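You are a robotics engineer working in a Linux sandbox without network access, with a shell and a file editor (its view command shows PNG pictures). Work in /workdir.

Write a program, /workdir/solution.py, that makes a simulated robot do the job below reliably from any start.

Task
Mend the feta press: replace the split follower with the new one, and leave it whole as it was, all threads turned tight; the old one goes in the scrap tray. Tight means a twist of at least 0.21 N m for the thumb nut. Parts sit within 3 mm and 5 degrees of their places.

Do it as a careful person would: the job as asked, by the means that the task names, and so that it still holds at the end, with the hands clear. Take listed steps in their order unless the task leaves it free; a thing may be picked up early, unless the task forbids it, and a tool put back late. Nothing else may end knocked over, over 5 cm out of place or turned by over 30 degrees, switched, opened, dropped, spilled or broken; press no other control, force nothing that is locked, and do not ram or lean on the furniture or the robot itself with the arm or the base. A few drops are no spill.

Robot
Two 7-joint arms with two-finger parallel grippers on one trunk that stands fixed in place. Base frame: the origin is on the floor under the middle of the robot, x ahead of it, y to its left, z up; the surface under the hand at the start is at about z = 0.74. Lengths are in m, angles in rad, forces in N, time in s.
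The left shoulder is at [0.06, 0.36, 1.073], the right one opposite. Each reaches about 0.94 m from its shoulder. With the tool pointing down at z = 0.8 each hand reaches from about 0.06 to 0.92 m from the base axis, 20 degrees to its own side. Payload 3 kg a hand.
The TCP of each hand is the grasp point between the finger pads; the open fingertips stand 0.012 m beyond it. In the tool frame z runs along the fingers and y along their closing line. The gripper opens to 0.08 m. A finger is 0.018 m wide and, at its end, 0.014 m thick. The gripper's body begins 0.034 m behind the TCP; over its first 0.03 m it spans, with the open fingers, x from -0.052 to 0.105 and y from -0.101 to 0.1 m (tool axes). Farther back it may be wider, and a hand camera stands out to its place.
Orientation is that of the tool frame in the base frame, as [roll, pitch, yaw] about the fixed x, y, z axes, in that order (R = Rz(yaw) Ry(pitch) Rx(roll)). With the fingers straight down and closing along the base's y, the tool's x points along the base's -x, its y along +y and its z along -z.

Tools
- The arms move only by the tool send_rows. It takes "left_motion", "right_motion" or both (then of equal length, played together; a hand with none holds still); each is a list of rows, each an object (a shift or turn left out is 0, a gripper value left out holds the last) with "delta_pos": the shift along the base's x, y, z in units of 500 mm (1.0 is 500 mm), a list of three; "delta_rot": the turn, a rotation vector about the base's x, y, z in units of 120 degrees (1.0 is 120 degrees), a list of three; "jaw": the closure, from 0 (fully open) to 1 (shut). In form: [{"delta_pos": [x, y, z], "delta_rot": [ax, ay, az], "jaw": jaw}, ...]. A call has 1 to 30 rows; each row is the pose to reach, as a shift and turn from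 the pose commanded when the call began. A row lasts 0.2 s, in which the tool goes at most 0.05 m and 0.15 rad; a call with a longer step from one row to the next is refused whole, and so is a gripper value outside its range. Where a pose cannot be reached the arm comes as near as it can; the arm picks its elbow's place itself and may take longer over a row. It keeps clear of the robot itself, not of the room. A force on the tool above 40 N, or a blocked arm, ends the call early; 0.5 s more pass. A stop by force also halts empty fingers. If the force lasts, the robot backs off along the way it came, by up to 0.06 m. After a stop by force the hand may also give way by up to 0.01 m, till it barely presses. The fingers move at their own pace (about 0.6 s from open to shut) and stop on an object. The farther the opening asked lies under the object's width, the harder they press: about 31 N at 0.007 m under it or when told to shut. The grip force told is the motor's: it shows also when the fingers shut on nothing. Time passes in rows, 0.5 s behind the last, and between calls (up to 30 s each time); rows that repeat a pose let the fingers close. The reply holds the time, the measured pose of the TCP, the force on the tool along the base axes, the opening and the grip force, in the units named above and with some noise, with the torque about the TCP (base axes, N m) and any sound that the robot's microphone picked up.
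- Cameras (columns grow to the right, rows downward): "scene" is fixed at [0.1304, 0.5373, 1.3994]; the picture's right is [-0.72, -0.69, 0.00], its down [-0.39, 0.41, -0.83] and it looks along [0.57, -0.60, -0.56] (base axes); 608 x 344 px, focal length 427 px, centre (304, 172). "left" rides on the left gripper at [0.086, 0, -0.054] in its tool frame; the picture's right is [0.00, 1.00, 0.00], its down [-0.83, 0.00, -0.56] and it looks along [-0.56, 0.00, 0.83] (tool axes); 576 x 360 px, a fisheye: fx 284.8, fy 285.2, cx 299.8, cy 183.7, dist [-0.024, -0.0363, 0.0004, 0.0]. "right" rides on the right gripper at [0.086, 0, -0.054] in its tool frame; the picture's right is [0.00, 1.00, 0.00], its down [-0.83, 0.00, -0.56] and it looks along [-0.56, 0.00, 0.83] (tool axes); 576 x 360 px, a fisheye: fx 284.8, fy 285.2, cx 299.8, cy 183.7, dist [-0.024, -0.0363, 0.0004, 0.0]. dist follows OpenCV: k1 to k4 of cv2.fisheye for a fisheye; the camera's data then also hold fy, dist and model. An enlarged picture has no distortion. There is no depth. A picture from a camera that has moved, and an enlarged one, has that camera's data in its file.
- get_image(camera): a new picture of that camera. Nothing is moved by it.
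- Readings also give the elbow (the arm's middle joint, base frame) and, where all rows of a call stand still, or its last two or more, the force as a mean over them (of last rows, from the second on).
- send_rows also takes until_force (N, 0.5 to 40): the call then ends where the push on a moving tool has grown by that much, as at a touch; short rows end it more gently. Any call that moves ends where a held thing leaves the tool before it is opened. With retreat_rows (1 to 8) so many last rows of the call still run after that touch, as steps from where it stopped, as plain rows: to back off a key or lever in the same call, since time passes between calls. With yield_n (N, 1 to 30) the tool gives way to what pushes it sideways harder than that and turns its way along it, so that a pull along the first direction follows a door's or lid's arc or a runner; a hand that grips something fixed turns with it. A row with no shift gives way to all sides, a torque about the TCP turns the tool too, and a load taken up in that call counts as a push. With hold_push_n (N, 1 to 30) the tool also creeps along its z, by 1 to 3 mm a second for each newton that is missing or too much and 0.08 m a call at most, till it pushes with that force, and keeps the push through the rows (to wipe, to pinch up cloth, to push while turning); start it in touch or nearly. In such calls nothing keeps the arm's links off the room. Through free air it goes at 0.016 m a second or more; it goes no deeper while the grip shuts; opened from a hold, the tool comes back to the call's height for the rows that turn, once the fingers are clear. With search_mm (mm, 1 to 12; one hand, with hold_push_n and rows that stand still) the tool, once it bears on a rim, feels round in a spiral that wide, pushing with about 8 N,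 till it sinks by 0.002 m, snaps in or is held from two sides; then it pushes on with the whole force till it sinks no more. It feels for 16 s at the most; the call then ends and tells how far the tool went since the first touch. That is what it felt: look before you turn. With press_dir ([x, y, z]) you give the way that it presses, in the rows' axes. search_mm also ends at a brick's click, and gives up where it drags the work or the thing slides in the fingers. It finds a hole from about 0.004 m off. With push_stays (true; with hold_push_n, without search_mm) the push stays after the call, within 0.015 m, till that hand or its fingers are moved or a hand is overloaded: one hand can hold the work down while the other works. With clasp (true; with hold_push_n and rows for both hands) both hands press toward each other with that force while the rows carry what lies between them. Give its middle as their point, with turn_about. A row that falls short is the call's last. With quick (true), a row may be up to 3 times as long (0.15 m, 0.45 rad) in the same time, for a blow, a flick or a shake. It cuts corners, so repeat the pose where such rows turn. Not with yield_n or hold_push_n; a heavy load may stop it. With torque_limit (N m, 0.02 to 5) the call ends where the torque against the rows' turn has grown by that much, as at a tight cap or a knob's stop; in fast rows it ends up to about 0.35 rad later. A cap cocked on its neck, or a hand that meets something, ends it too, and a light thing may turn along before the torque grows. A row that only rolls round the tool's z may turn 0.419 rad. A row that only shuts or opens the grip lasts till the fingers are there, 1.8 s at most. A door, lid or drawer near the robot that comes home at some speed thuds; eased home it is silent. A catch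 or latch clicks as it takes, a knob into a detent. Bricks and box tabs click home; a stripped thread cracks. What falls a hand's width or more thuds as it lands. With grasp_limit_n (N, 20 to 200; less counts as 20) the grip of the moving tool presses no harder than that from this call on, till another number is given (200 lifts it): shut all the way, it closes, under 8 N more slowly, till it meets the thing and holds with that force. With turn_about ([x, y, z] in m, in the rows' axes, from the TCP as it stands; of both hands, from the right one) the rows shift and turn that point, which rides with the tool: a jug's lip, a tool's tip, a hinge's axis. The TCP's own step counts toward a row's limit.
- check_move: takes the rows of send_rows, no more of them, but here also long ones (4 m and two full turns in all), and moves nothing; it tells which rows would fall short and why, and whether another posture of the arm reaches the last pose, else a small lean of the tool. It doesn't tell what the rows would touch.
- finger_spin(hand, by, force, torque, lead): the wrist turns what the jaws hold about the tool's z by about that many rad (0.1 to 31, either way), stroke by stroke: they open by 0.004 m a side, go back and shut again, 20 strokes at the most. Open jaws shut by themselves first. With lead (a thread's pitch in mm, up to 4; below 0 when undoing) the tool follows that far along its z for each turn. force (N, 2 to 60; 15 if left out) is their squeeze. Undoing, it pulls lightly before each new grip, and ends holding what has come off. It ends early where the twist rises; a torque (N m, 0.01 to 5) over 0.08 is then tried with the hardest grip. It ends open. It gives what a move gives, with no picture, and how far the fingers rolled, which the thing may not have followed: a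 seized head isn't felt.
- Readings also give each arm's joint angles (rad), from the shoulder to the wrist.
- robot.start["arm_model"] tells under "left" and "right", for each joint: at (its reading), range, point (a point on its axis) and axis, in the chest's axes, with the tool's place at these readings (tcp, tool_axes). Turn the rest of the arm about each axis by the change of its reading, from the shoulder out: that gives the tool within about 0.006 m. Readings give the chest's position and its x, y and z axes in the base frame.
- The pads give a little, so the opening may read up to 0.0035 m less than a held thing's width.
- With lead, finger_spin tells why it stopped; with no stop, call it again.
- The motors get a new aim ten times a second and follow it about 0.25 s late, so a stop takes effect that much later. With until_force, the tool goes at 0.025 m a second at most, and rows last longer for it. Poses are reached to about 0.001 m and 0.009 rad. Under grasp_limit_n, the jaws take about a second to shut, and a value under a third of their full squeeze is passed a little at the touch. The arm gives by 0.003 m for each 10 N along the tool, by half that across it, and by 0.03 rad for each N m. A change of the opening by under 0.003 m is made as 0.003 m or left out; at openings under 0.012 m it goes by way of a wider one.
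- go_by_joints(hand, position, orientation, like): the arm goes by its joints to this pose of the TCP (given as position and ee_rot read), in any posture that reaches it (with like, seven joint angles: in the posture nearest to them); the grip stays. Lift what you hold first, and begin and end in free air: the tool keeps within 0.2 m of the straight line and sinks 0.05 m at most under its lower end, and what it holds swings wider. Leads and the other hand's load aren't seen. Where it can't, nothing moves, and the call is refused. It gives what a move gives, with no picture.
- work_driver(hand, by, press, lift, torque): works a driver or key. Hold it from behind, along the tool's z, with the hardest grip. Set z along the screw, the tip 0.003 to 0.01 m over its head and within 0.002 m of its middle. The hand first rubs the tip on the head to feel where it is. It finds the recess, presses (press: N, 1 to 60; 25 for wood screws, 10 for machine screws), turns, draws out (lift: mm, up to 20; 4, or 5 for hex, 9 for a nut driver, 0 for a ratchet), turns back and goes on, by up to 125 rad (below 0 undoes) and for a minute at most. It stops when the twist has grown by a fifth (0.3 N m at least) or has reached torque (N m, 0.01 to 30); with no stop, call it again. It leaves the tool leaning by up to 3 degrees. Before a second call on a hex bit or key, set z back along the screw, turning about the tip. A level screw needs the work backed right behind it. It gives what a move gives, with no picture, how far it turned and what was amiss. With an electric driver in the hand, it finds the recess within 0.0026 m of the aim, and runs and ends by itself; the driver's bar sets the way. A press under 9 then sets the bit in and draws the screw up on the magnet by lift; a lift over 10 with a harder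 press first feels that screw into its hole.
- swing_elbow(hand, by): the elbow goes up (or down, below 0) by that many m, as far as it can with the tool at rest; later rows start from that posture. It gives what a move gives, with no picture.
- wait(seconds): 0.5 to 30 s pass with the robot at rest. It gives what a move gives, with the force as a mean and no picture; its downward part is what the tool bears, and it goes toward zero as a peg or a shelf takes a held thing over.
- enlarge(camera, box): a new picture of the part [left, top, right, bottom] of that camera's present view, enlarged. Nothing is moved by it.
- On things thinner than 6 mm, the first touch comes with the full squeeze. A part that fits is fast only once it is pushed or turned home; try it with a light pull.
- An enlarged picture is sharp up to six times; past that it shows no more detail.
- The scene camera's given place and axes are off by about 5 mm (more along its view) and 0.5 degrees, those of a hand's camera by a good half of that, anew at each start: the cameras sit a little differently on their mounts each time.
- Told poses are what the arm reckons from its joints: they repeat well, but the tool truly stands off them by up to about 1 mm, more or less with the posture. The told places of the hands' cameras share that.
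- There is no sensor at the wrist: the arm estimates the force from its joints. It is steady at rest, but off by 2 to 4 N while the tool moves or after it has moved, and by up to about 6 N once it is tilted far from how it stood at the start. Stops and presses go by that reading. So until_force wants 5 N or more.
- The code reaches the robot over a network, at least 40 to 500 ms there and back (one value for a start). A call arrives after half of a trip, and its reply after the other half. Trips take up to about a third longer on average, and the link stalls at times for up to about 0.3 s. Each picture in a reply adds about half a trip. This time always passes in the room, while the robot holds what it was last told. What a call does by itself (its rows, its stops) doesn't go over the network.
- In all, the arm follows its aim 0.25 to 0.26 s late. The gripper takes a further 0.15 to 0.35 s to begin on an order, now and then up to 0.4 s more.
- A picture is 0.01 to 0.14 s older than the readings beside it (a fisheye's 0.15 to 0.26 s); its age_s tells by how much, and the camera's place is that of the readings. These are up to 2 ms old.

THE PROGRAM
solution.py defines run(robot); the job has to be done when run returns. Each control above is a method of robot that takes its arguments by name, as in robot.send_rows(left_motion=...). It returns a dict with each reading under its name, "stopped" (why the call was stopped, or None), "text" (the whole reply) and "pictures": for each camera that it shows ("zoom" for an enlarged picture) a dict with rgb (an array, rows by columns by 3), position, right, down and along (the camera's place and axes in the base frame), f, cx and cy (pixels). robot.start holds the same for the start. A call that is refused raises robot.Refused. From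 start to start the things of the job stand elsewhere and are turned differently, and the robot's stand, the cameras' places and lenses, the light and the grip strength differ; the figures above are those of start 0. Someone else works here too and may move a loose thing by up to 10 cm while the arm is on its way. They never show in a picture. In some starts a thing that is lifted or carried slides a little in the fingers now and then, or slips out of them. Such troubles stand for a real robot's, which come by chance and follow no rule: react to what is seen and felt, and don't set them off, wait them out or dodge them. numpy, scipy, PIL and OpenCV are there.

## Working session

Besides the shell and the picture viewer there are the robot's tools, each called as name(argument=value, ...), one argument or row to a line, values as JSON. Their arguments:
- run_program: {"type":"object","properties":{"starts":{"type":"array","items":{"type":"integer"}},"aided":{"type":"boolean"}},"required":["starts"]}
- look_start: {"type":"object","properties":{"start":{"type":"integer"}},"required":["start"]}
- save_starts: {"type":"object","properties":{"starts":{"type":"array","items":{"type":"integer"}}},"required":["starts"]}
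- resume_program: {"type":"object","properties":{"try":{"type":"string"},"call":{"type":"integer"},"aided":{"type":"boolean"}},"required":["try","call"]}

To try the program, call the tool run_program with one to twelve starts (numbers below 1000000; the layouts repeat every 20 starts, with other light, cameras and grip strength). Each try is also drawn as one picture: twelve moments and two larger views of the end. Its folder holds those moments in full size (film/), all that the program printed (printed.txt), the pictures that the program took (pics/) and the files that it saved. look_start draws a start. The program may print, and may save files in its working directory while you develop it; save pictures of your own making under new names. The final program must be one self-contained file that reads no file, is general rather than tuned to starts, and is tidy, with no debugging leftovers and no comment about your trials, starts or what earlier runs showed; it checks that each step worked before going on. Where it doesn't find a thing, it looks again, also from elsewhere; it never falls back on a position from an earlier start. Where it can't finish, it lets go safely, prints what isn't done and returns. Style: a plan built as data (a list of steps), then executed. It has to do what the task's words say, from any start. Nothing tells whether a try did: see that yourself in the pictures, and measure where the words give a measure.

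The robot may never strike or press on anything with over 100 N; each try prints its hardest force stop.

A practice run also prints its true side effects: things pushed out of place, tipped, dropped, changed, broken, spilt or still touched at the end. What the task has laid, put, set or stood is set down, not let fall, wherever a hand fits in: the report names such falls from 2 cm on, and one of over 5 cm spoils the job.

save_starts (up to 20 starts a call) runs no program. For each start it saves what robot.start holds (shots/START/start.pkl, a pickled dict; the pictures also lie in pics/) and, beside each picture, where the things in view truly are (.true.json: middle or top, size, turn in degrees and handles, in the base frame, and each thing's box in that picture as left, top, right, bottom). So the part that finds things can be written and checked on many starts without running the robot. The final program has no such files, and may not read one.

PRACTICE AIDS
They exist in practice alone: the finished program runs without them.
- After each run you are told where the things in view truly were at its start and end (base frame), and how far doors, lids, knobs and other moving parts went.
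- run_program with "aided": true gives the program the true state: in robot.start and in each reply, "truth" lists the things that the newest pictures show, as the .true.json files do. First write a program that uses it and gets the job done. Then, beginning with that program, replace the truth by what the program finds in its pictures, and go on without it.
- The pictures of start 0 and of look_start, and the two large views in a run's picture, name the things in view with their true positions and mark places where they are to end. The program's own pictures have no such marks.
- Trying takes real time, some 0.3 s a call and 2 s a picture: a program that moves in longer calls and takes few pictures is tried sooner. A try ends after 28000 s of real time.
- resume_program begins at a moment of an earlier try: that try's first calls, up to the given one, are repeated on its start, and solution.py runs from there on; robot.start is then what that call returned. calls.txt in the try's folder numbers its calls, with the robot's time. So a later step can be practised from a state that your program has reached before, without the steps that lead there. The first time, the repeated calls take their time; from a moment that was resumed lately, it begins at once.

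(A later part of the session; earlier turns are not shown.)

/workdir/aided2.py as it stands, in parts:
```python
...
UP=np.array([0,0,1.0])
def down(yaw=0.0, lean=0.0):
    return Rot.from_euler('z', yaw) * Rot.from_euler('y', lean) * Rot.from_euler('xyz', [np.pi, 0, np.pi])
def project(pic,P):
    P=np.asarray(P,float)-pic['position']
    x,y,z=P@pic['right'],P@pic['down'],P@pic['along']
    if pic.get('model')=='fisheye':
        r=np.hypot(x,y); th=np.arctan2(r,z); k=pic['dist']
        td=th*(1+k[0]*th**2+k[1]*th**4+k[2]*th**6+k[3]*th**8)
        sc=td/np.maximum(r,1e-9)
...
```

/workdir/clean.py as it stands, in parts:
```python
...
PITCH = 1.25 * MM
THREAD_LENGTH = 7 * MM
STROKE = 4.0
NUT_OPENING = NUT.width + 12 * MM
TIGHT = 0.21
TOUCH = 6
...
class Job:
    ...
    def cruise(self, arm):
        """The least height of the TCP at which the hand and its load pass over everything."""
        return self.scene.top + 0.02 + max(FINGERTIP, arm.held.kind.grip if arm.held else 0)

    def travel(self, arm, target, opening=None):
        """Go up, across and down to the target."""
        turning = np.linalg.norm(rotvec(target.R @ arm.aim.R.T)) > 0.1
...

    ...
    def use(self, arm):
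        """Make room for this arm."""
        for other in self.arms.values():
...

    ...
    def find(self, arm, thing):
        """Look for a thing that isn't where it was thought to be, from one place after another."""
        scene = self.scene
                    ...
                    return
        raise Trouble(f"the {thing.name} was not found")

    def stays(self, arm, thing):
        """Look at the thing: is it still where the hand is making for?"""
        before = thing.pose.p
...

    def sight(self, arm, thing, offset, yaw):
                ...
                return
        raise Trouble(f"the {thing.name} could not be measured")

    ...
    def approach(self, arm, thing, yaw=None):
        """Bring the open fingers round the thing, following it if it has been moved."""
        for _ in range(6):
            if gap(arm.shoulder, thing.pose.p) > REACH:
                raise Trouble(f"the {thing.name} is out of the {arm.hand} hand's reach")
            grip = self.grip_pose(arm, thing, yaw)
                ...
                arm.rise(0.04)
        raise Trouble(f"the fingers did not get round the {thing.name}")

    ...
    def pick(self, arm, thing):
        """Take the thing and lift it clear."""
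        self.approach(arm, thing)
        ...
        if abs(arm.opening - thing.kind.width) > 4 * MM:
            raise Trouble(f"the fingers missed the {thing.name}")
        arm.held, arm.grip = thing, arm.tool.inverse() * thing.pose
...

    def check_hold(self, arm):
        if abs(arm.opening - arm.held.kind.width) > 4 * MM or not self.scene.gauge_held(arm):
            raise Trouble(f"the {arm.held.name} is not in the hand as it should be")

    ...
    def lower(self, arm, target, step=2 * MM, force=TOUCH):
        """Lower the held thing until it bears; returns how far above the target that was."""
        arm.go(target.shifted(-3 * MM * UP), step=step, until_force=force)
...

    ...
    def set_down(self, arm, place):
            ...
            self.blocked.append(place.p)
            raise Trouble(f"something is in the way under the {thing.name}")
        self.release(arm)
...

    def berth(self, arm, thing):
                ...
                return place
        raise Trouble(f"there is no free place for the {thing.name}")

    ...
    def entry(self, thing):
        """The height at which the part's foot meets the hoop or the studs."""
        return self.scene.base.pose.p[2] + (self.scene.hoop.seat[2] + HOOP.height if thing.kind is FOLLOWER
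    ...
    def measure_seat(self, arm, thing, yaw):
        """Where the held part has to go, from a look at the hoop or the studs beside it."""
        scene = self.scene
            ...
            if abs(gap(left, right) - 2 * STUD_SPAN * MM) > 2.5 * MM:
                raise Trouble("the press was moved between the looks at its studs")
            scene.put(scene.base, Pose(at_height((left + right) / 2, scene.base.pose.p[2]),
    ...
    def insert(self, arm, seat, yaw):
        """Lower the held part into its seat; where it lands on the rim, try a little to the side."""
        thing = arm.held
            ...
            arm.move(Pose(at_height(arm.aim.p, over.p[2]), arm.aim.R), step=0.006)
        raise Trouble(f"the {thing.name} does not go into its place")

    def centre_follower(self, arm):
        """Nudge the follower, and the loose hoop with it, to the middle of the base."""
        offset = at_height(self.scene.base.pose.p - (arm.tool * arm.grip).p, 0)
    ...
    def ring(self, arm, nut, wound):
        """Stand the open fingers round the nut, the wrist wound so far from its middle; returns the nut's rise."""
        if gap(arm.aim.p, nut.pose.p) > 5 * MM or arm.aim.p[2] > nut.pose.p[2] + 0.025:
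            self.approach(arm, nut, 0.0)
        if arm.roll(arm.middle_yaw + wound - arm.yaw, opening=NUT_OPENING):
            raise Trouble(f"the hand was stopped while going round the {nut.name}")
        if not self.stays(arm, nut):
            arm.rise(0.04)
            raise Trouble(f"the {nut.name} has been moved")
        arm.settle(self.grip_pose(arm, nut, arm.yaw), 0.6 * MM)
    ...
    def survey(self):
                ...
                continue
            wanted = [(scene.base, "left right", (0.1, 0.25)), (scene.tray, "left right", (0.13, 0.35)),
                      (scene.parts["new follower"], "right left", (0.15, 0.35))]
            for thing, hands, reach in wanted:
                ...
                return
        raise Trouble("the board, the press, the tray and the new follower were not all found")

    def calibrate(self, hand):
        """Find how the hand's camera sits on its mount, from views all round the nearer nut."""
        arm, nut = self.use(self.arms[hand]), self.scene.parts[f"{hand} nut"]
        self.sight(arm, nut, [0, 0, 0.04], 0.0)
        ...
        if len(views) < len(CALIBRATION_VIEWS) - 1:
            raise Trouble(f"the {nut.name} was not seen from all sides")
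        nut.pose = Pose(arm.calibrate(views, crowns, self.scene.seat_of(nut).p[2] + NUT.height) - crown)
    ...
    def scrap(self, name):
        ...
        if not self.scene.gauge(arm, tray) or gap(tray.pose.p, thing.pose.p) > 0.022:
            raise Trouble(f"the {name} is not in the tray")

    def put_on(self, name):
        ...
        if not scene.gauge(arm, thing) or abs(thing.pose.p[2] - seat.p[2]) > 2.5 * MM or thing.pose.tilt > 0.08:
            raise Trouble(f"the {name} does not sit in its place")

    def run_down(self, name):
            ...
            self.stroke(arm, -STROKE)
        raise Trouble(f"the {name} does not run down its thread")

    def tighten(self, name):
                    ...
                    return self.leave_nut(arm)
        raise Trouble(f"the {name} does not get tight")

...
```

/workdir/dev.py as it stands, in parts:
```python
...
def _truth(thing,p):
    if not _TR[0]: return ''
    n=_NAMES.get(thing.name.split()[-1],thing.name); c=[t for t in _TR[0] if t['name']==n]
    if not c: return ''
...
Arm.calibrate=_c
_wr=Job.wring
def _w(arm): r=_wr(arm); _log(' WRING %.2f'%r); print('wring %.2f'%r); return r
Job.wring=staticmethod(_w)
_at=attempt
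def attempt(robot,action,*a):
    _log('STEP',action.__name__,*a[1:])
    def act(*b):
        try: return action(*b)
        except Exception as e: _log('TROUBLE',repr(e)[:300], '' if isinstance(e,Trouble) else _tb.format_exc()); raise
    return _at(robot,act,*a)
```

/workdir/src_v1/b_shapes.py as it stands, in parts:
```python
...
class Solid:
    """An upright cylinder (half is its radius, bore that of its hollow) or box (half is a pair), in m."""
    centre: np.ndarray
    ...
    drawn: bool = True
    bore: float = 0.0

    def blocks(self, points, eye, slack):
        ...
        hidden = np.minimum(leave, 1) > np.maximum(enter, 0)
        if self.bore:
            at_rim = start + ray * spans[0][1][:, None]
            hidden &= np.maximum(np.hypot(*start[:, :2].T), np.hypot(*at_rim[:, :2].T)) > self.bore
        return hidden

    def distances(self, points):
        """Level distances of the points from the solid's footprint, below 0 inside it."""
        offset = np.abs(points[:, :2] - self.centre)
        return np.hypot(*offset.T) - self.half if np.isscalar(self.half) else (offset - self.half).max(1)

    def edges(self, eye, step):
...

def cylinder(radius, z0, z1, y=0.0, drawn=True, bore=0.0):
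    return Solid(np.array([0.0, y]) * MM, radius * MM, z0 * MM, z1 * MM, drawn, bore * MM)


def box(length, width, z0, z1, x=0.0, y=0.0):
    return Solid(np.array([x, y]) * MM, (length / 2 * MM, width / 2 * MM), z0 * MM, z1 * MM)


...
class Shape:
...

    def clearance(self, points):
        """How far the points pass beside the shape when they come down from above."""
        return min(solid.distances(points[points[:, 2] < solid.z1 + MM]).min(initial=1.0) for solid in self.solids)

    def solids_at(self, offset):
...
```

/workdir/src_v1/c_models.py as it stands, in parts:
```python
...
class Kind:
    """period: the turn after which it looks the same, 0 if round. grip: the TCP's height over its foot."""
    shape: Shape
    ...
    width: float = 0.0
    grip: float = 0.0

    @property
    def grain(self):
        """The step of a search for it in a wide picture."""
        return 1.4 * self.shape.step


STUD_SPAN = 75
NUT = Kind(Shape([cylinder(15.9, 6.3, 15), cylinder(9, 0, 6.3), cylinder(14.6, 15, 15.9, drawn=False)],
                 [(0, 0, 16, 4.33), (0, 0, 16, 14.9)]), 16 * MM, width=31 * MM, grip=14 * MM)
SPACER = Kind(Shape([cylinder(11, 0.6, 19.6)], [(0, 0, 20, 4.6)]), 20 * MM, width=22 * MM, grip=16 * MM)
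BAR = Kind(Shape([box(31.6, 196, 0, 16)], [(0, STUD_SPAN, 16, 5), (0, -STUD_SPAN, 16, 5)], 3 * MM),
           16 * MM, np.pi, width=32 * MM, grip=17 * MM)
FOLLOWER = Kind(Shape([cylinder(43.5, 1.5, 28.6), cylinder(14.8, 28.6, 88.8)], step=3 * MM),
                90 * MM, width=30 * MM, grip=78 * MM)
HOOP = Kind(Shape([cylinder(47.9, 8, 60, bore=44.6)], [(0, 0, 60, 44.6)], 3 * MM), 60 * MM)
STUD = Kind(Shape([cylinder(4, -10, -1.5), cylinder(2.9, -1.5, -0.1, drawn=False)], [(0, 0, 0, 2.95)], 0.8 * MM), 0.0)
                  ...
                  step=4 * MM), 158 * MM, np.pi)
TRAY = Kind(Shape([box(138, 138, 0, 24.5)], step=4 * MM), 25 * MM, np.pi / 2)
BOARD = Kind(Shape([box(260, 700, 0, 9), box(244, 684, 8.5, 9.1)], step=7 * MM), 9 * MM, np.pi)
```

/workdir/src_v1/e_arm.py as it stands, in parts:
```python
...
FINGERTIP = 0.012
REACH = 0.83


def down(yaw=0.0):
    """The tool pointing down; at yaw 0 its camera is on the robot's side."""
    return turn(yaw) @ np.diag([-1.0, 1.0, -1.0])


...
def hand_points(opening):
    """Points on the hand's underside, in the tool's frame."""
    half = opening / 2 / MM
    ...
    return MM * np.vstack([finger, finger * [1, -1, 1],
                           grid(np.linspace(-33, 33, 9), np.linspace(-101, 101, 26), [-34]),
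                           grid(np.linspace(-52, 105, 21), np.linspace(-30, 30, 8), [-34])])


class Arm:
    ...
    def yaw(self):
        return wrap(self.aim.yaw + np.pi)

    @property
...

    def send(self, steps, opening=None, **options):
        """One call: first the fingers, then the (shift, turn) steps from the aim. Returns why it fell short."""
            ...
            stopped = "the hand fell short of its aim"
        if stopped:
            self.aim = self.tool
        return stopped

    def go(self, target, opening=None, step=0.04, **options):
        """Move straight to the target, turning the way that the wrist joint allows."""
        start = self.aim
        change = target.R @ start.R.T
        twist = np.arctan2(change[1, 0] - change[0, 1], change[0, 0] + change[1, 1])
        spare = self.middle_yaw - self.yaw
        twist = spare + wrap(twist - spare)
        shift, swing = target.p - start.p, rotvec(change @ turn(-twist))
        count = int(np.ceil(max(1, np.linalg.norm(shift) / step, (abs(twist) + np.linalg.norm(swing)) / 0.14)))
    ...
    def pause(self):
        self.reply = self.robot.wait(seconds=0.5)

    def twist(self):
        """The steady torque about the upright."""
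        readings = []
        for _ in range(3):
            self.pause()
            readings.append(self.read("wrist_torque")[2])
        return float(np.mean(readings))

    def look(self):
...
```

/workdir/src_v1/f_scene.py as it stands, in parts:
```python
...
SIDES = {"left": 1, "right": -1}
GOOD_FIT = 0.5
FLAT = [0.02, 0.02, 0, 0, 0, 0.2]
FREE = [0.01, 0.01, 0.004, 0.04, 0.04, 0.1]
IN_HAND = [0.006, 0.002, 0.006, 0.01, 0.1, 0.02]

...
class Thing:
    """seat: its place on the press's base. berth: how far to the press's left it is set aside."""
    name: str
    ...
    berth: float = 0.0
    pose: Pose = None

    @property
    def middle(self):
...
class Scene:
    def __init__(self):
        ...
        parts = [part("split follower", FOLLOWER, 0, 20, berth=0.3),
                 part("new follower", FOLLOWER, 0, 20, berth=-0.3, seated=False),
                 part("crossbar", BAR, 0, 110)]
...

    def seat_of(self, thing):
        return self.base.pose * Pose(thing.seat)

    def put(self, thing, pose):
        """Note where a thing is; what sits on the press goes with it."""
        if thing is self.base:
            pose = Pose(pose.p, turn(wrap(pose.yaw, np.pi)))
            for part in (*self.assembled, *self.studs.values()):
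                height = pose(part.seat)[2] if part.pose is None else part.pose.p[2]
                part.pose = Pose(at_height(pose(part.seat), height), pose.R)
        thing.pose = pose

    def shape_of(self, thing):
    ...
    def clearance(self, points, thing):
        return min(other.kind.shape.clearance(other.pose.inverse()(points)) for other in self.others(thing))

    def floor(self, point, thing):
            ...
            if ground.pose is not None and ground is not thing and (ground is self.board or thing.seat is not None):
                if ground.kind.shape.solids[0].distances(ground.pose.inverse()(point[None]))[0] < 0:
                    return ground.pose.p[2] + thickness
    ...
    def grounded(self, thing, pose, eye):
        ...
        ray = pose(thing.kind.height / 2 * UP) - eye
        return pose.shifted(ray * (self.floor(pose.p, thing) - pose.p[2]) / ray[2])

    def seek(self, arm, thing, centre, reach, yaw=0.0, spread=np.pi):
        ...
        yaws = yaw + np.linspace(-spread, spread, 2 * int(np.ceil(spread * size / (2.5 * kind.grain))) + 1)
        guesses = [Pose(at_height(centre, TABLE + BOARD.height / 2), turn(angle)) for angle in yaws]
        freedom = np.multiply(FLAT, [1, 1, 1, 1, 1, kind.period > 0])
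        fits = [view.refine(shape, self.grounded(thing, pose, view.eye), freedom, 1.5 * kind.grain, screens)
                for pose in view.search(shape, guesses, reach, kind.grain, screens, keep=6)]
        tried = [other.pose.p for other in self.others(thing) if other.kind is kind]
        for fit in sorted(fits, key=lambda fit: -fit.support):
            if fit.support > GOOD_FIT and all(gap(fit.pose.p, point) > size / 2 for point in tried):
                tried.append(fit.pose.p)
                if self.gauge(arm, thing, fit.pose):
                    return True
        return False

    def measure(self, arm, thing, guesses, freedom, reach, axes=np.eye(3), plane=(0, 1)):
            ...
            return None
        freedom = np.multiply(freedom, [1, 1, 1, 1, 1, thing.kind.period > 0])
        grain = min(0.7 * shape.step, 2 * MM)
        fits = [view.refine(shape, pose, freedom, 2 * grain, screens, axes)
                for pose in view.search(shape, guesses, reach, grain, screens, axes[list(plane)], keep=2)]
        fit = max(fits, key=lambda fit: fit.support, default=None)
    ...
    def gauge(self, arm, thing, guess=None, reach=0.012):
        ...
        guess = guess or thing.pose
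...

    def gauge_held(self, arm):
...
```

```bash
cd /workdir; python3 - <<'E'
import re
def sub(f,a,b,n=1):
    s=open(f).read(); assert s.count(a)>=1,(f,a); s=s.replace(a,b) if n==0 else s.replace(a,b,n); open(f,'w').write(s)

# ---- shapes
f='src/b_shapes.py'
sub(f,'''    """An upright cylinder (half is its radius, bore that of its hollow) or box (half is a pair), in m."""''',
 '''    """An upright cylinder (half is its radius) or box (half is a pair), in m; hollow if it has a wall."""''')
sub(f,"    bore: float = 0.0\n","    wall: float = 0.0\n")
sub(f,'''        if self.bore:
            at_rim = start + ray * spans[0][1][:, None]
            hidden &= np.maximum(np.hypot(*start[:, :2].T), np.hypot(*at_rim[:, :2].T)) > self.bore
        return hidden

    def distances(self, points):
        """Level distances of the points from the solid's footprint, below 0 inside it."""
        offset = np.abs(points[:, :2] - self.centre)
        return np.hypot(*offset.T) - self.half if np.isscalar(self.half) else (offset - self.half).max(1)
''','''        if self.wall:
            at_rim = points + ray * spans[0][1][:, None]
            hidden &= np.maximum(self.outside(points), self.outside(at_rim)) > -self.wall
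        return hidden

    def outside(self, points):
        """Level distances of the points from the solid's footprint, below 0 inside it."""
        offset = np.abs(points[:, :2] - self.centre)
        return np.hypot(*offset.T) - self.half if np.isscalar(self.half) else (offset - self.half).max(1)

    def clearance(self, points):
        """How far the points pass beside the solid when they come down from above."""
        outside = self.outside(points[points[:, 2] < self.z1 + MM])
        return (np.maximum(outside, -outside - self.wall) if self.wall else outside).min(initial=1.0)
''')
sub(f,'''def cylinder(radius, z0, z1, y=0.0, drawn=True, bore=0.0):
    return Solid(np.array([0.0, y]) * MM, radius * MM, z0 * MM, z1 * MM, drawn, bore * MM)


def box(length, width, z0, z1, x=0.0, y=0.0):
    return Solid(np.array([x, y]) * MM, (length / 2 * MM, width / 2 * MM), z0 * MM, z1 * MM)
''','''def cylinder(radius, z0, z1, y=0.0, drawn=True, wall=0.0):
    return Solid(np.array([0.0, y]) * MM, radius * MM, z0 * MM, z1 * MM, drawn, wall * MM)


def box(length, width, z0, z1, y=0.0, wall=0.0):
    return Solid(np.array([0.0, y]) * MM, (length / 2 * MM, width / 2 * MM), z0 * MM, z1 * MM, True, wall * MM)
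''')
sub(f,'''    def clearance(self, points):
        """How far the points pass beside the shape when they come down from above."""
        return min(solid.distances(points[points[:, 2] < solid.z1 + MM]).min(initial=1.0) for solid in self.solids)
''','''    def depth(self, rotation):
        """How far the shape reaches below its origin when it is turned so."""
        return max(0.0, -self.outline(Pose(np.zeros(3), rotation), -UP, coarse=2.5)[0][:, 2].min())
''')
f='src/c_models.py'
sub(f,'''    """period: the turn after which it looks the same, 0 if round. grip: the TCP's height over its foot."""''',
'''    """A sort of thing.

    period: the turn after which it looks the same, 0 if it is round. grip: the TCP's height over its foot.
    tips: the angles from upright at which it may come to rest after a fall.
    """''')
sub(f,"    grip: float = 0.0\n","    grip: float = 0.0\n    tips: tuple = ()\n")
sub(f,'''        return 1.4 * self.shape.step
''','''        return 1.4 * self.shape.step

    def resting(self, point, rotation):
        """Its pose when it rests, turned so, with its middle over this point of the ground."""
        return Pose(point - at_height(rotation[:, 2] * self.height / 2, -self.shape.depth(rotation)), rotation)

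    def attitudes(self):
        """The ways in which it may lie other than upright."""
        return [turn(yaw) @ spin([0, tip, 0]) for tip in self.tips
                for yaw in np.linspace(0, 2 * np.pi, 1 if tip == np.pi else 16, endpoint=False)]
''')
sub(f,"[(0, 0, 16, 4.33), (0, 0, 16, 14.9)]), 16 * MM, width=31 * MM, grip=14 * MM)",
      "[(0, 0, 16, 4.33), (0, 0, 16, 14.9), (0, 0, 0, 4.33)]),\n           16 * MM, width=31 * MM, grip=14 * MM, tips=(np.pi / 2, np.pi))")
sub(f,"[(0, 0, 20, 4.6)]), 20 * MM, width=22 * MM, grip=16 * MM)","[(0, 0, 20, 4.6), (0, 0, 0, 4.6)]),\n              20 * MM, width=22 * MM, grip=16 * MM, tips=(np.pi / 2,))")
sub(f,"90 * MM, width=30 * MM, grip=78 * MM)","90 * MM, width=30 * MM, grip=78 * MM, tips=(np.pi / 2,))")
sub(f,"bore=44.6","wall=3.3")
sub(f,"box(138, 138, 0, 24.5)","box(138, 138, 0, 24.5, wall=5)")

# ---- arm
f='src/e_arm.py'
sub(f,"REACH = 0.83\n","REACH = 0.765\n")
sub(f,'''def down(yaw=0.0):
    """The tool pointing down; at yaw 0 its camera is on the robot's side."""
    return turn(yaw) @ np.diag([-1.0, 1.0, -1.0])
''','''def down(yaw=0.0, lean=0.0):
    """The tool pointing down. At yaw 0 its camera is on the robot's side; a lean raises the camera."""
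    return turn(yaw) @ np.diag([-1.0, 1.0, -1.0]) @ spin([0, lean, 0])


def heading(tool):
    return wrap(tool.yaw + np.pi)
''')
sub(f,'''    """Points on the hand's underside, in the tool's frame."""''','''    """Points on the fingers, the palm and the wrist, in the tool's frame."""''')
sub(f,'''                           grid(np.linspace(-33, 33, 9), np.linspace(-101, 101, 26), [-34]),
                           grid(np.linspace(-52, 105, 21), np.linspace(-30, 30, 8), [-34])])
''','''                           grid(np.linspace(-33, 33, 9), np.linspace(-101, 101, 26), [-34, -64]),
                           grid(np.linspace(-52, 105, 21), np.linspace(-30, 30, 8), [-34, -64]),
                           grid(np.linspace(-55, 55, 8), np.linspace(-55, 55, 8), [-110, -160])])
''')
sub(f,"        return wrap(self.aim.yaw + np.pi)\n","        return heading(self.aim)\n")
sub(f,'''    def send(self, steps''','''    def within_reach(self, point):
        """The point, drawn toward the shoulder if it lies too far out."""
        out = at_height(point - self.shoulder, 0)
        return point - out * max(0.0, 1 - REACH / np.linalg.norm(out))

    def send(self, steps''')
sub(f,'''        if stopped:
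            self.aim = self.tool
        return stopped
''','''        if stopped:
            self.aim = self.tool
        self.feel_load()
        return stopped

    def feel_load(self):
        """Note it if the held thing is gone."""
        if self.held and self.opening < self.held.kind.width / 2:
            thing, self.held = self.held, None
            thing.pose, thing.astray = self.tool * self.grip, True
            raise Trouble(f"the {thing.name} has slipped from the {self.hand} hand")
''')
sub(f,'''        self.reply = self.robot.wait(seconds=0.5)
''','''        self.reply = self.robot.wait(seconds=0.5)
        self.feel_load()
''')
sub(f,'''    def twist(self):
        """The steady torque about the upright."""
        readings = []
        for _ in range(3):
            self.pause()
            readings.append(self.read("wrist_torque")[2])
        return float(np.mean(readings))
''','''    def steady(self, name):
        """The upright part of the force or the torque, with the arm at rest."""
        readings = []
        for _ in range(3):
            self.pause()
            readings.append(self.read(name)[2])
        return float(np.mean(readings))
''')

# ---- scene
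f='src/f_scene.py'
sub(f,'''    """seat: its place on the press's base. berth: how far to the press's left it is set aside."""''',
'''    """One thing of the job.

    seat: its place on the press's base. berth: how far to the press's left it is set aside.
    astray: it has fallen or toppled, and has not been stood up again.
    """''')
sub(f,"    pose: Pose = None\n","    pose: Pose = None\n    astray: bool = False\n")
sub(f,'''    def seat_of(self, thing):
        return self.base.pose * Pose(thing.seat)
''','''    def seat_of(self, thing):
        return self.base.pose * Pose(thing.seat)

    def landing_of(self, thing):
        """Where the part comes to rest when it is put on the press: a nut stays at the top of its thread."""
        return self.seat_of(thing).shifted(THREAD_LENGTH * (thing.kind is NUT) * UP)

    def sits(self, thing):
        """Does the part stand straight in its place on the press?"""
        landing = self.landing_of(thing).p
        return gap(thing.pose.p, landing) < 6 * MM and thing.pose.p[2] < landing[2] + 2.5 * MM and thing.pose.tilt < 0.08
''')
sub(f,'''        return min(other.kind.shape.clearance(other.pose.inverse()(points)) for other in self.others(thing))
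''','''        return min(solid.clearance(other.pose.inverse()(points))
                   for other in (self.board, *self.others(thing)) for solid in other.kind.shape.solids)
''')
sub(f,"solids[0].distances(","solids[0].outside(")
sub(f,'''        return pose.shifted(ray * (self.floor(pose.p, thing) - pose.p[2]) / ray[2])
''','''        lowest = pose.p[2] - thing.kind.shape.depth(pose.R)
        return pose.shifted(ray * (self.floor(pose.p, thing) - lowest) / ray[2])
''')
sub(f,'''        guesses = [Pose(at_height(centre, TABLE + BOARD.height / 2), turn(angle)) for angle in yaws]
        freedom = np.multiply(FLAT, [1, 1, 1, 1, 1, kind.period > 0])
        fits = [view.refine(shape, self.grounded(thing, pose, view.eye), freedom, 1.5 * kind.grain, screens)
                for pose in view.search(shape, guesses, reach, kind.grain, screens, keep=6)]
        tried = [other.pose.p for other in self.others(thing) if other.kind is kind]
        for fit in sorted(fits, key=lambda fit: -fit.support):
            if fit.support > GOOD_FIT and all(gap(fit.pose.p, point) > size / 2 for point in tried):
                tried.append(fit.pose.p)
                if self.gauge(arm, thing, fit.pose):
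                    return True
        return False
''','''        rotations = [turn(angle) for angle in yaws] + kind.attitudes() * thing.astray
        guesses = [kind.resting(at_height(centre, TABLE + BOARD.height / 2), rotation) for rotation in rotations]
        fits = [view.refine(shape, self.grounded(thing, pose, view.eye), FLAT, 1.5 * kind.grain, screens)
                for pose in view.search(shape, guesses, reach, kind.grain, screens, keep=6 + 24 * thing.astray)]
        tried = [other.pose.p for other in self.others(thing) if thing.name in self.parts and other.name in self.parts]
        for fit in sorted(fits, key=lambda fit: -fit.support):
            if fit.support > GOOD_FIT and all(gap(fit.pose.p, point) > 0.02 for point in tried):
                tried.append(fit.pose.p)
                if (self.identify if thing.astray else self.gauge)(arm, thing, fit.pose):
                    return True
        return False
''')
sub(f,'''        freedom = np.multiply(freedom, [1, 1, 1, 1, 1, thing.kind.period > 0])
        grain''','''        grain''')
sub(f,'''                for pose in view.search(shape, guesses, reach, grain, screens, axes[list(plane)], keep=2)]''',
'''                for pose in view.search(shape, guesses, reach, grain, screens, axes[list(plane)], 2 + len(guesses) // 2)]''')
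sub(f,'''        guesses = [Pose(guess.p, turn(guess.yaw + skew)) for skew in ([0, -0.04, 0.04] if thing.kind.period else [0])]
''','''        level = turn(guess.yaw) if guess.tilt < TOPPLED else guess.R
        guesses = [Pose(guess.p, turn(skew) @ level) for skew in ([0, -0.04, 0.04] if thing.kind.period else [0])]
''')
sub(f,'''    def gauge_held(self, arm):''','''    def identify(self, arm, thing, guess):
        """Measure a fallen thing, whichever way up it may lie, and note its pose."""
        middle = guess(thing.kind.height / 2 * UP)
        ground = at_height(middle, self.floor(middle, thing))
        rotations = [turn(guess.yaw), *thing.kind.attitudes()]
        seen = self.measure(arm, thing, [thing.kind.resting(ground, rotation) for rotation in rotations], FALLEN, 0.015)
        if seen:
            self.put(thing, seen[1].pose)
        return seen is not None

    def gauge_held(self, arm):''')
sub(f,"IN_HAND = [","FALLEN = [0.02, 0.02, 0.001, 0.04, 0.04, 0.3]\nIN_HAND = [")
sub(f,"GOOD_FIT = 0.5\n","THREAD_LENGTH = 7 * MM\nTOPPLED = 0.3\nGOOD_FIT = 0.5\n")
E
cat > src/g_job.py <<'E'


# ---------------------------------------------------------------- the work

PITCH = 1.25 * MM
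STROKE = 5 * np.pi / 4
NUT_OPENING = NUT.width + 12 * MM
TIGHT = 0.21
TOUCH = 6
YAWS = np.arange(-2.0, 1.05, 0.1)
LEANS = (-0.45, -0.2, 0.0, 0.25, 0.5, 0.8)
CALIBRATION_VIEWS = [(2.1, 0.025, 0), (0.7, 0.025, 0), (-0.7, 0.025, 0), (-2.1, 0.025, 0),
                     (-1.0, 0.08, 0.04), (1.0, 0.14, -0.04)]
LOOKOUTS = [(0, 0, 0), (0, 0, -1.6), (0, 0, 0.9), (0, 0, -3.0), (0, 1, 0), (0, -1, 0), (-1, 0, 0), (-1, 1, 0),
            (-1, -1, 0), (1, 0, 0), (1, 1, 0), (1, -1, 0), (0, 2, 0), (0, -2, 0)]
PROBES = [(0, 0), (-1, 0), (1, 0), (0, 1), (0, -1), (0, 0), (-2, 0), (2, 0),
          (1.4, 1.4), (-1.4, -1.4), (1.4, -1.4), (-1.4, 1.4)]


class Job:
    def __init__(self, robot):
        self.scene = Scene()
        self.arms = {hand: Arm(robot, hand) for hand in SIDES}
        self.arm = self.arms["left"]
        self.blocked = []

    # -------- getting about

    def cruise(self, arm):
        """The least height of the TCP at which the hand and its load pass over everything."""
        return self.scene.top + 0.02 + max(FINGERTIP, arm.held.kind.grip if arm.held else 0)

    def travel(self, arm, target, opening=None):
        """Go up, across and down to the target."""
        turning = np.linalg.norm(rotvec(target.R @ arm.aim.R.T)) > 0.1
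        if turning or gap(arm.aim.p, target.p) > 0.015:
            if arm.aim.p[2] < self.cruise(arm) - MM:
                arm.rise(self.cruise(arm) - arm.aim.p[2])
            if target.p[2] < self.cruise(arm) - MM:
                arm.move(Pose(at_height(target.p, self.cruise(arm)), target.R), opening)
                opening = None
        arm.move(target, opening)

    def rest(self, arm):
        home = Pose(np.array([0.42, arm.side * 0.46, 1.05]), down())
        if gap(arm.aim.p, home.p) > 0.01:
            self.travel(arm, home)

    def use(self, arm):
        """Make room for this arm."""
        for other in self.arms.values():
            if other is not arm:
                self.rest(other)
        self.arm = arm
        return arm

    def nearest(self, *points):
        return min(self.arms.values(), key=lambda arm: max(gap(arm.shoulder, point) for point in points))

    # -------- choosing how to hold the hand

    @staticmethod
    def wide(thing):
        return thing.kind.width + 0.02

    def room(self, thing, tool):
        """How far the hand, open for this thing, stays from all others on its way down to this pose."""
        return self.scene.clearance(tool(hand_points(self.wide(thing))), thing)

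    def merit(self, arm, thing, tool):
        """How well the hand works at this pose: with room round it, its wrist in reach and not wound up."""
        room, yaw = self.room(thing, tool), arm.side * heading(tool)
        strain = max(0.0, gap(tool(-0.2 * UP), arm.shoulder) - REACH) + (1.05 < yaw < 2.6)
        return 10 * min(room, 0.005) + min(room, 0.02) - 0.003 * abs(yaw) - 10 * strain

    def grip_pose(self, thing, yaw, lean=0.0):
        """The tool's pose, near this yaw, for holding the thing with the fingertips clear of the ground."""
        lengthwise = thing.pose.R[:, 1 if thing.kind is BAR else 2]
        if np.hypot(*lengthwise[:2]) > TOPPLED:
            yaw += wrap(np.arctan2(lengthwise[1], lengthwise[0]) - yaw, np.pi)
        point = thing.pose(thing.kind.grip * UP)
        lowest = self.scene.floor(point, thing) + FINGERTIP * np.cos(lean) + (9 * abs(np.sin(lean)) + 1.5) * MM
        return Pose(at_height(point, max(point[2], lowest)), down(yaw, lean))

    def best_grip(self, arm, thing):
        """The yaw and lean to take the thing at: along its axis, as far as there is room for that."""
        def merit(attitude):
            tool = self.grip_pose(thing, *attitude)
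            askew = np.arccos(np.clip(-tool.R[:, 2] @ thing.pose.R[:, 2], -1, 1))
            return self.merit(arm, thing, tool) - 0.1 * askew

        return max(grid(arm.side * YAWS, [0.0] if thing.seated else LEANS), key=merit)

    @staticmethod
    def carrying(arm, place, yaw):
        """The tool's pose, near this yaw, that stands the held thing at the place, as upright as the hand can."""
        kind, (x, y, z) = arm.held.kind, arm.grip.R[:, 2]
        rotation = down(yaw)
        if z > 0 or np.hypot(x, y) > (0.005 if kind is BAR else 0.025):
            lean = wrap(np.arctan2(x, -z) - LEANS[-1] / 2) + LEANS[-1] / 2
            rotation = rotation @ spin([-y, 0, 0]) @ spin([0, np.clip(lean, LEANS[0], LEANS[-1]), 0])
        if kind is BAR:
            rotation = turn(wrap(place.yaw - Pose(place.p, rotation @ arm.grip.R).yaw, np.pi)) @ rotation
        return Pose(place.p + kind.shape.depth(rotation @ arm.grip.R) * UP - rotation @ arm.grip.p, rotation)

    def best_yaw(self, arm, place):
        """The yaw at which to put the held thing at the place."""
        return max(arm.side * YAWS, key=lambda yaw: self.merit(arm, arm.held, self.carrying(arm, place, yaw)))

    # -------- finding things

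    def find(self, arm, thing):
        """Look for a thing that isn't where it was thought to be, from one place after another."""
        scene = self.scene
        if thing.seated:
            self.find(arm, scene.base)
            if thing.name not in scene.parts or scene.gauge(arm, thing, reach=0.02):
                return
        behind = -0.03 if arm.held and arm.held.kind is FOLLOWER else 0.06
        last = thing.pose
        for ahead, aside, wound in LOOKOUTS:
            centre, yaw = last.p + 0.16 * np.array([ahead, aside, 0]), arm.side * wound
            lookout = arm.within_reach(at_height(centre - turn(yaw)[:, 0] * behind, self.cruise(arm) + 0.06))
            if lookout[0] > 0.25:
                self.travel(arm, Pose(lookout, down(yaw)), None if arm.held else FULL_OPENING)
                if scene.seek(arm, thing, centre, 0.13, last.yaw):
                    thing.seated = False
                    return
        raise Trouble(f"the {thing.name} was not found")

    def stays(self, arm, thing):
        """Look at the thing: is it still where the hand is making for?"""
        before = thing.pose.p
        if not self.scene.gauge(arm, thing):
            self.find(arm, thing)
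            return False
        return gap(before, thing.pose.p) < 4 * MM

    def hover(self, arm, point, offset, yaw):
        """Go to where the point lies at this offset in the tool's frame, as nearly as the arm reaches."""
        self.travel(arm, Pose(arm.within_reach(point - down(yaw) @ offset), down(yaw)))

    def sight(self, arm, thing, offset, yaw):
        """Measure a thing with its top at this offset from the tool, until it keeps its place."""
        for _ in range(5):
            self.hover(arm, thing.pose(thing.kind.height * UP), offset, yaw)
            if self.stays(arm, thing):
                return
        raise Trouble(f"the {thing.name} could not be measured")

    # -------- taking and setting down

    def approach(self, arm, thing):
        """Bring the open fingers round the thing, following it if it has been moved."""
        for _ in range(6):
            if gap(arm.shoulder, thing.pose.p) > REACH + 0.02:
                raise Trouble(f"the {thing.name} is out of the {arm.hand} hand's reach")
            attitude = self.best_grip(arm, thing)
            above = (thing.kind.height - thing.kind.grip + 0.04) * UP
            self.travel(arm, self.grip_pose(thing, *attitude).shifted(above), self.wide(thing))
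            if not self.stays(arm, thing):
                continue
            if arm.go(self.grip_pose(thing, *attitude), step=0.005, until_force=8):
                arm.rise(0.03)
            elif self.stays(arm, thing):
                arm.settle(self.grip_pose(thing, *attitude), 0.6 * MM)
                return
            else:
                arm.rise(0.04)
        raise Trouble(f"the fingers did not get round the {thing.name}")

    @staticmethod
    def grasp(arm, thing):
        """Shut the fingers on the thing; returns its pose in the tool."""
        arm.fingers(0, grasp_limit_n=200)
        if abs(arm.opening - thing.kind.width) > 4 * MM:
            raise Trouble(f"the fingers missed the {thing.name}")
        grip = arm.tool.inverse() * thing.pose
        return grip.shifted([0, -grip(thing.kind.grip * UP)[1], 0])

    def pick(self, arm, thing):
        """Take the thing and lift it clear."""
        fitted = gap(thing.pose.p, self.scene.seat_of(thing).p) < 0.01
        if fitted and thing.kind is NUT:
            arm.grip = self.unscrew(arm, thing)
        else:
            self.approach(arm, thing)
            arm.grip = self.grasp(arm, thing)
        arm.held, thing.seated, thing.astray = thing, False, False
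        if fitted:
            arm.rise(max(0.0, self.entry(thing) + 0.008 - (arm.tool * arm.grip).p[2]), step=0.006)
        arm.rise(0.015, step=0.01)
        self.check_hold(arm)

    def check_hold(self, arm):
        if not self.scene.gauge_held(arm):
            arm.pause()
            raise Trouble(f"the {arm.held.name} is not in the hand as it should be")

    @staticmethod
    def lower(arm, target, step=2 * MM, force=TOUCH, beyond=3 * MM):
        """Lower the held thing until it bears; returns how far above the target that was."""
        arm.go(target.shifted(-beyond * UP), step=step, until_force=force)
        return arm.tool.p[2] - target.p[2]

    def release(self, arm):
        thing, arm.held = arm.held, None
        thing.pose, thing.astray = arm.tool * arm.grip, True
        arm.fingers(self.wide(thing) - 4 * MM)
        arm.rise(thing.kind.height - thing.kind.grip + 0.04, step=0.02)

    def set_down(self, arm, place):
        thing, yaw = arm.held, self.best_yaw(arm, place)
        self.travel(arm, self.carrying(arm, place, yaw).shifted(0.03 * UP))
        self.scene.gauge_held(arm)
        target = self.carrying(arm, place, yaw)
        arm.go(target.shifted(8 * MM * UP), step=0.005, until_force=8)
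        if not any(self.lower(arm, target) < 5 * MM for _ in range(2)):
            self.blocked.append(place.p)
            raise Trouble(f"something is in the way under the {thing.name}")
        self.release(arm)
        if thing.pose.tilt > TOPPLED or not self.scene.gauge(arm, thing):
            raise Trouble(f"the {thing.name} is not yet seen to stand upright")
        thing.astray = False

    def berth(self, arm):
        """A free place for the held thing on the table in front of the board."""
        thing, board = arm.held, self.scene.board.pose
        front = BOARD.shape.solids[0].half[0] + 0.04 + np.min(thing.kind.shape.solids[0].half)
        wish = np.clip(board.inverse()(self.scene.base.pose.p)[1] + thing.berth, -0.3, 0.34)
        outline = thing.kind.shape.outline(Pose(np.zeros(3)), -UP)[0]
        for nearer, aside in sorted(grid(np.arange(0, 0.11, 0.02), np.arange(-0.3, 0.31, 0.02)), key=np.linalg.norm):
            place = board * Pose(np.array([-front - nearer, wish + aside, 0.0]))
            if (gap(place.p, arm.shoulder) < REACH - 0.02 and all(gap(place.p, p) > 0.05 for p in self.blocked)
                    and self.scene.clearance(place(outline), thing) > 0.03
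                    and self.room(thing, self.carrying(arm, place, self.best_yaw(arm, place))) > 0.012):
                return place
        raise Trouble(f"there is no free place for the {thing.name}")

    def fetch(self, thing, goal):
        """Get the thing squarely into a hand that reaches the goal, by way of the table if need be."""
        for _ in range(3):
            arm = self.nearest(thing.pose.p, goal)
            if max(gap(arm.shoulder, thing.pose.p), gap(arm.shoulder, goal)) > REACH:
                arm, thing.berth = self.nearest(thing.pose.p), 0.0
            self.pick(self.use(arm), thing)
            if gap(arm.shoulder, goal) <= REACH and arm.grip.tilt > np.pi - 0.15:
                return arm
            self.set_down(arm, self.berth(arm))
        raise Trouble(f"the {thing.name} cannot be brought to its place")

    # -------- fitting parts

    def entry(self, thing):
        """The height at which the part's foot meets the hoop or the studs."""
        return self.scene.base.pose.p[2] + (self.scene.hoop.seat[2] + HOOP.height if thing.kind is FOLLOWER
                                            else BASE.height)

    def measure_seat(self, arm, thing, yaw):
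        """Where the held part has to go, from a look at the hoop or the studs beside it."""
        scene = self.scene
        if thing.kind is FOLLOWER:
            self.sight(arm, scene.hoop, [0.05, 0, self.cruise(arm) - self.entry(thing)], yaw)
            return scene.hoop.pose
        if thing.kind is BAR:
            beside = np.sign(down(yaw)[0, 1]) * 0.045
            for stud in scene.studs.values():
                self.sight(arm, stud, [0.03, beside, self.cruise(arm) - self.entry(thing)], yaw)
            left, right = (stud.pose.p for stud in scene.studs.values())
            if abs(gap(left, right) - 2 * STUD_SPAN * MM) > 2.5 * MM:
                raise Trouble("the press was moved between the looks at its studs")
            scene.put(scene.base, Pose(at_height((left + right) / 2, scene.base.pose.p[2]),
                                       turn(np.arctan2(right[0] - left[0], left[1] - right[1]))))
            return scene.seat_of(thing)
        stud = min(scene.studs.values(), key=lambda stud: gap(stud.seat, thing.seat))
        self.sight(arm, stud, [0, 0, thing.kind.grip + 0.022], yaw)
        return Pose(at_height(stud.pose.p, scene.landing_of(thing).p[2]))

    def insert(self, arm, seat, yaw):
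        """Lower the held part into its seat; where it lands on the rim, try a little to the side."""
        thing = arm.held
        depth = self.entry(thing) - seat.p[2]
        for probe in PROBES:
            self.check_hold(arm)
            target = self.carrying(arm, seat.shifted(turn(yaw) @ [*probe, 0] * 1.2 * MM), yaw)
            over = target.shifted((depth + 3 * MM) * UP)
            if gap(arm.aim.p, over.p) > 5 * MM:
                arm.move(Pose(at_height(over.p, arm.aim.p[2]), over.R))
            arm.settle(over)
            arm.go(target.shifted(max(0, depth - 8 * MM) * UP), step=MM, until_force=TOUCH)
            left = arm.tool.p[2] - target.p[2]
            for force in (TOUCH, 10):
                if 2 * MM < left < depth - 2.5 * MM:
                    left = self.lower(arm, target, 3 * MM, force, 0.0 if thing.kind is SPACER else 3 * MM)
            if left <= 2 * MM:
                return
            arm.move(Pose(at_height(arm.aim.p, over.p[2]), arm.aim.R), step=0.006)
        raise Trouble(f"the {thing.name} does not go into its place")

    def centre_follower(self, arm):
        """Nudge the follower, and the loose hoop with it, to the middle of the base."""
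        offset = at_height(self.scene.base.pose.p - (arm.tool * arm.grip).p, 0)
        if MM < np.linalg.norm(offset) < 5 * MM:
            arm.go(arm.aim.shifted(offset + MM * UP), step=MM, until_force=TOUCH)

    # -------- turning nuts

    def ring(self, arm, nut, wound):
        """Stand the open fingers round the nut, the wrist wound so far from its middle; returns the nut's rise.

        The hand keeps its axis from stroke to stroke, since the loose press would follow every correction.
        """
        if gap(arm.aim.p, nut.pose.p) > 4 * MM or arm.aim.p[2] > nut.pose.p[2] + 0.025:
            self.approach(arm, nut)
        if arm.roll(arm.middle_yaw + wound - arm.yaw, opening=NUT_OPENING):
            raise Trouble(f"the hand was stopped while going round the {nut.name}")
        if not self.stays(arm, nut):
            raise Trouble(f"the {nut.name} has been moved")
        too_low = nut.pose.p[2] + NUT.grip - arm.aim.p[2]
        if abs(too_low) > 1.5 * MM:
            arm.rise(too_low)
        return nut.pose.p[2] - self.scene.seat_of(nut).p[2]

    @staticmethod
    def stroke(arm, by, opening=None, **options):
        """Turn the nut, following the thread."""
        return arm.roll(by, by * PITCH / (2 * np.pi), opening, **options)

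    def unscrew(self, arm, nut):
        """Turn the nut past the end of its thread, till a light pull finds it free; returns its pose in the tool."""
        spare = 0
        for _ in range(18):
            spare = 2 if self.ring(arm, nut, -STROKE / 2) < THREAD_LENGTH - 0.8 * MM else spare - 1
            grip = self.grasp(arm, nut)
            if spare < 0:
                gripped, slack = arm.aim, arm.steady("force")
                arm.rise(4 * MM, step=2 * MM)
                if slack - arm.steady("force") < 5:
                    return grip
                arm.move(gripped)
            self.stroke(arm, STROKE)
        raise Trouble(f"the {nut.name} does not come off its thread")

    def wring(self, arm):
        """Turn the nut on in small steps till it stops and its corners begin to part the fingers.

        Returns the twist that it bore then, read as the fingers open; 0 if it has not stopped yet.
        """
        arm.fingers(0, grasp_limit_n=30)
        narrowest = arm.opening
        for _ in range(40):
            self.stroke(arm, -0.08)
            narrowest = min(narrowest, arm.opening)
            if arm.opening > narrowest + 0.45 * MM:
                loaded = arm.steady("wrist_torque")
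                arm.fingers(NUT_OPENING)
                return loaded - arm.steady("wrist_torque")
        return 0.0

    @staticmethod
    def leave_nut(arm):
        arm.fingers(NUT_OPENING)
        arm.rise(0.04)

    # -------- the steps of the plan

    def survey(self):
        scene = self.scene
        for spread, height in ((0.2, 1.1), (0.16, 1.2), (0.3, 1.05)):
            for arm in self.arms.values():
                self.travel(arm, Pose(np.array([0.45, arm.side * spread, height]), down()), FULL_OPENING)
            for arm in self.arms.values():
                if scene.board.pose is None:
                    scene.seek(arm, scene.board, np.array([0.62, 0, TABLE]), (0.14, 0.26), spread=0.25)
            if scene.board.pose is None:
                continue
            wanted = [(scene.base, "left right", (0.1, 0.25)), (scene.tray, "left right", (0.13, 0.35)),
                      (scene.parts["new follower"], "right left", (0.15, 0.35))]
            for thing, hands, reach in wanted:
                for hand in hands.split():
                    if thing.pose is None:
                        scene.seek(self.arms[hand], thing, scene.board.pose.p, reach, scene.board.pose.yaw)
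            if all(thing.pose is not None for thing, _, _ in wanted):
                return
        raise Trouble("the board, the press, the tray and the new follower were not all found")

    def calibrate(self, hand):
        """Find how the hand's camera sits on its mount, from views all round the nearer nut."""
        arm, nut = self.use(self.arms[hand]), self.scene.parts[f"{hand} nut"]
        self.sight(arm, nut, [0, 0, 0.04], 0.0)
        middle, crown = arm.middle_yaw, NUT.height * UP
        views, crowns = [], []
        for wound, height, aside in CALIBRATION_VIEWS:
            rotation = down(middle + wound)
            arm.move(Pose(nut.pose.p + crown - rotation @ [0, aside, height], rotation))
            seen = self.scene.measure(arm, nut, [Pose(nut.pose.p)], [0.01, 0.01, 0.01, 0, 0, 0], 0.015)
            if seen:
                views.append(seen[0])
                crowns.append(seen[1].pose.p + crown)
        if len(views) < len(CALIBRATION_VIEWS) - 1:
            raise Trouble(f"the {nut.name} was not seen from all sides")
        nut.pose = Pose(arm.calibrate(views, crowns, self.scene.seat_of(nut).p[2] + NUT.height) - crown)
        self.scene.gauge(arm, self.scene.base)

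    def take_off(self, name):
        thing = self.scene.parts[name]
        if thing.seated:
            arm = self.use(self.nearest(thing.pose.p))
            self.pick(arm, thing)
            self.set_down(arm, self.berth(arm))

    def scrap(self, name):
        thing, tray = self.scene.parts[name], self.scene.tray
        arm = self.fetch(thing, tray.pose.p)
        self.sight(arm, tray, [0.04, 0, self.cruise(arm) - tray.pose.p[2] - TRAY.height], 0.0)
        self.set_down(arm, Pose(at_height(tray.pose.p, self.scene.floor(tray.pose.p, thing))))
        if not self.scene.gauge(arm, tray) or gap(tray.pose.p, thing.pose.p) > 0.022:
            raise Trouble(f"the {name} is not in the tray")

    def put_on(self, name):
        scene, thing = self.scene, self.scene.parts[name]
        if thing.seated:
            return
        arm = self.fetch(thing, scene.seat_of(thing).p)
        yaw = heading(self.carrying(arm, scene.seat_of(thing), self.best_yaw(arm, scene.seat_of(thing))))
        seat = self.measure_seat(arm, thing, yaw)
        if thing.kind is FOLLOWER:
            scene.gauge(arm, scene.base)
            yaw = self.best_yaw(arm, seat)
        self.insert(arm, seat, yaw)
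        if thing.kind is FOLLOWER:
            self.centre_follower(arm)
        self.release(arm)
        if not self.confirm_seat(arm, thing, thing.pose):
            raise Trouble(f"the {name} does not sit in its place")

    def confirm_seat(self, arm, thing, guess):
        """Look whether the part sits in its place on the press, and note it."""
        thing.seated = True
        thing.seated = self.scene.gauge(arm, thing, guess) and self.scene.sits(thing)
        thing.astray = not thing.seated
        return thing.seated

    def run_down(self, name, short):
        """Screw the nut on until it stands so far short of its seat."""
        nut = self.scene.parts[name]
        self.put_on(name)
        arm = self.use(self.nearest(nut.pose.p))
        for count in range(16):
            rise = self.ring(arm, nut, STROKE / 2)
            if count == 5 and rise > THREAD_LENGTH - 1.5 * MM:
                nut.seated = False
                break
            by = (rise - short) / PITCH * 2 * np.pi
            stopped = by > 0 and self.stroke(arm, -min(by, STROKE), 0, grasp_limit_n=30, torque_limit=0.5)
            if by < STROKE or (stopped and rise < 2.5 * MM):
                return self.leave_nut(arm)
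        raise Trouble(f"the {name} does not run down its thread")

    def tighten(self, name):
        nut = self.scene.parts[name]
        arm = self.use(self.nearest(nut.pose.p))
        for count in range(12):
            self.ring(arm, nut, STROKE / 2 - 0.3 * (count % 3))
            if self.wring(arm) > 1.2 * TIGHT:
                return self.leave_nut(arm)
        raise Trouble(f"the {name} does not get tight")

    def withdraw(self):
        for arm in self.arms.values():
            self.rest(arm)

    # -------- when a step fails

    def recover(self):
        """Set down what the working hand holds, lift it clear, and stand up whatever has fallen."""
        arm = self.arm
        arm.pause()
        if arm.held:
            self.set_down(arm, self.berth(arm))
        arm.go(arm.aim.shifted(max(0, self.cruise(arm) - arm.aim.p[2]) * UP), max(arm.opening, NUT_OPENING))
        for thing in self.scene.parts.values():
            if thing.astray:
                self.retrieve(thing)

    def retrieve(self, thing):
        """Find a fallen part and set it aside, turning it toward upright as far as the hand can lean."""
        scene, last = self.scene, thing.pose
        arm, landing = self.use(self.nearest(last.p)), scene.landing_of(thing)
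        if gap(last.p, landing.p) < 0.1:
            self.hover(arm, at_height(landing.p, scene.top), [0, 0, 0.04], 0.0)
            if self.confirm_seat(arm, thing, landing):
                return
        if thing.pose is last:
            self.find(arm, thing)
            arm = self.use(self.nearest(thing.pose.p))
            self.hover(arm, at_height(thing.middle, scene.top), [-0.03, 0, 0.04], 0.0)
            scene.identify(arm, thing, thing.pose)
        self.pick(arm, thing)
        self.set_down(arm, self.berth(arm))
E
cat > src/h_plan.py <<'E'


# ---------------------------------------------------------------- the plan

ATTEMPTS = 4
RECOVERIES = 8
PLAN = [
    ("find the press, the tray and the new follower", Job.survey),
    ("check the right hand's camera", Job.calibrate, "right"),
    ("check the left hand's camera", Job.calibrate, "left"),
    ("unscrew the left thumb nut", Job.take_off, "left nut"),
    ("unscrew the right thumb nut", Job.take_off, "right nut"),
    ("take off the right spacer", Job.take_off, "right spacer"),
    ("take off the left spacer", Job.take_off, "left spacer"),
    ("take off the crossbar", Job.take_off, "crossbar"),
    ("put the split follower in the scrap tray", Job.scrap, "split follower"),
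    ("put the new follower in the hoop", Job.put_on, "new follower"),
    ("put the crossbar back", Job.put_on, "crossbar"),
    ("put the left spacer back", Job.put_on, "left spacer"),
    ("put the right spacer back", Job.put_on, "right spacer"),
    ("screw on the right thumb nut", Job.run_down, "right nut", 0.0),
    ("screw on the left thumb nut", Job.run_down, "left nut", 1.2 * MM),
    ("tighten the left thumb nut", Job.tighten, "left nut"),
    ("tighten the right thumb nut", Job.tighten, "right nut"),
    ("take the hands away", Job.withdraw),
]


def attempt(robot, action, *arguments):
    """Try one action; says what went wrong, if anything did."""
    try:
        action(*arguments)
        return True
    except (Trouble, robot.Refused) as trouble:
        print(f"Trouble: {trouble}")
        return False


def carry_out(robot, job, action, arguments):
    """Do one step of the plan, tidying up and trying again where it fails."""
    for _ in range(ATTEMPTS):
        if attempt(robot, action, job, *arguments):
            return True
        if not any(attempt(robot, job.recover) for _ in range(RECOVERIES)):
            break
    return False


def run(robot):
    job = Job(robot)
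    for index, (_, action, *arguments) in enumerate(PLAN):
        if not carry_out(robot, job, action, arguments):
            attempt(robot, job.withdraw)
            print("Not done: " + "; ".join(step[0] for step in PLAN[index:]) + ".")
            return
    print("The press has its new follower and is tight again; the split one is in the scrap tray.")
E
python3 - <<'E'
s=open('/workdir/dev.py').read()
a=s.index("_wr=Job.wring"); b=s.index("_at=attempt")
s=s[:a]+'''_wr=Job.wring
def _w(s,arm):
    r=_wr(s,arm); g=arm.robot.get_image(camera=arm.hand).get('truth') if r else None
    _log(' WRING %.2f'%r,[(t['centre'],t['yaw']) for t in (g or []) if t['name'] in('thumb nut','press base')])
    if r: print('wring %.2f'%r)
    return r
Job.wring=_w
_sy=Arm.steady
def _y(s,n): r=_sy(s,n); _log('   steady',n,'%.2f'%r); return r
Arm.steady=_y
'''+s[b:]
s=s.replace("c=[t for t in _TR[0] if t['name']==n]","c=[t for t in _TR[0] if t['name']==n and 'centre' in t]")
open('/workdir/dev.py','w').write(s)
E
sh build.sh; awk 'length>120{print FILENAME": "FNR}' src/*.py
```

```text
1388 solution.py
src/f_scene.py: 71
src/f_scene.py: 147
```

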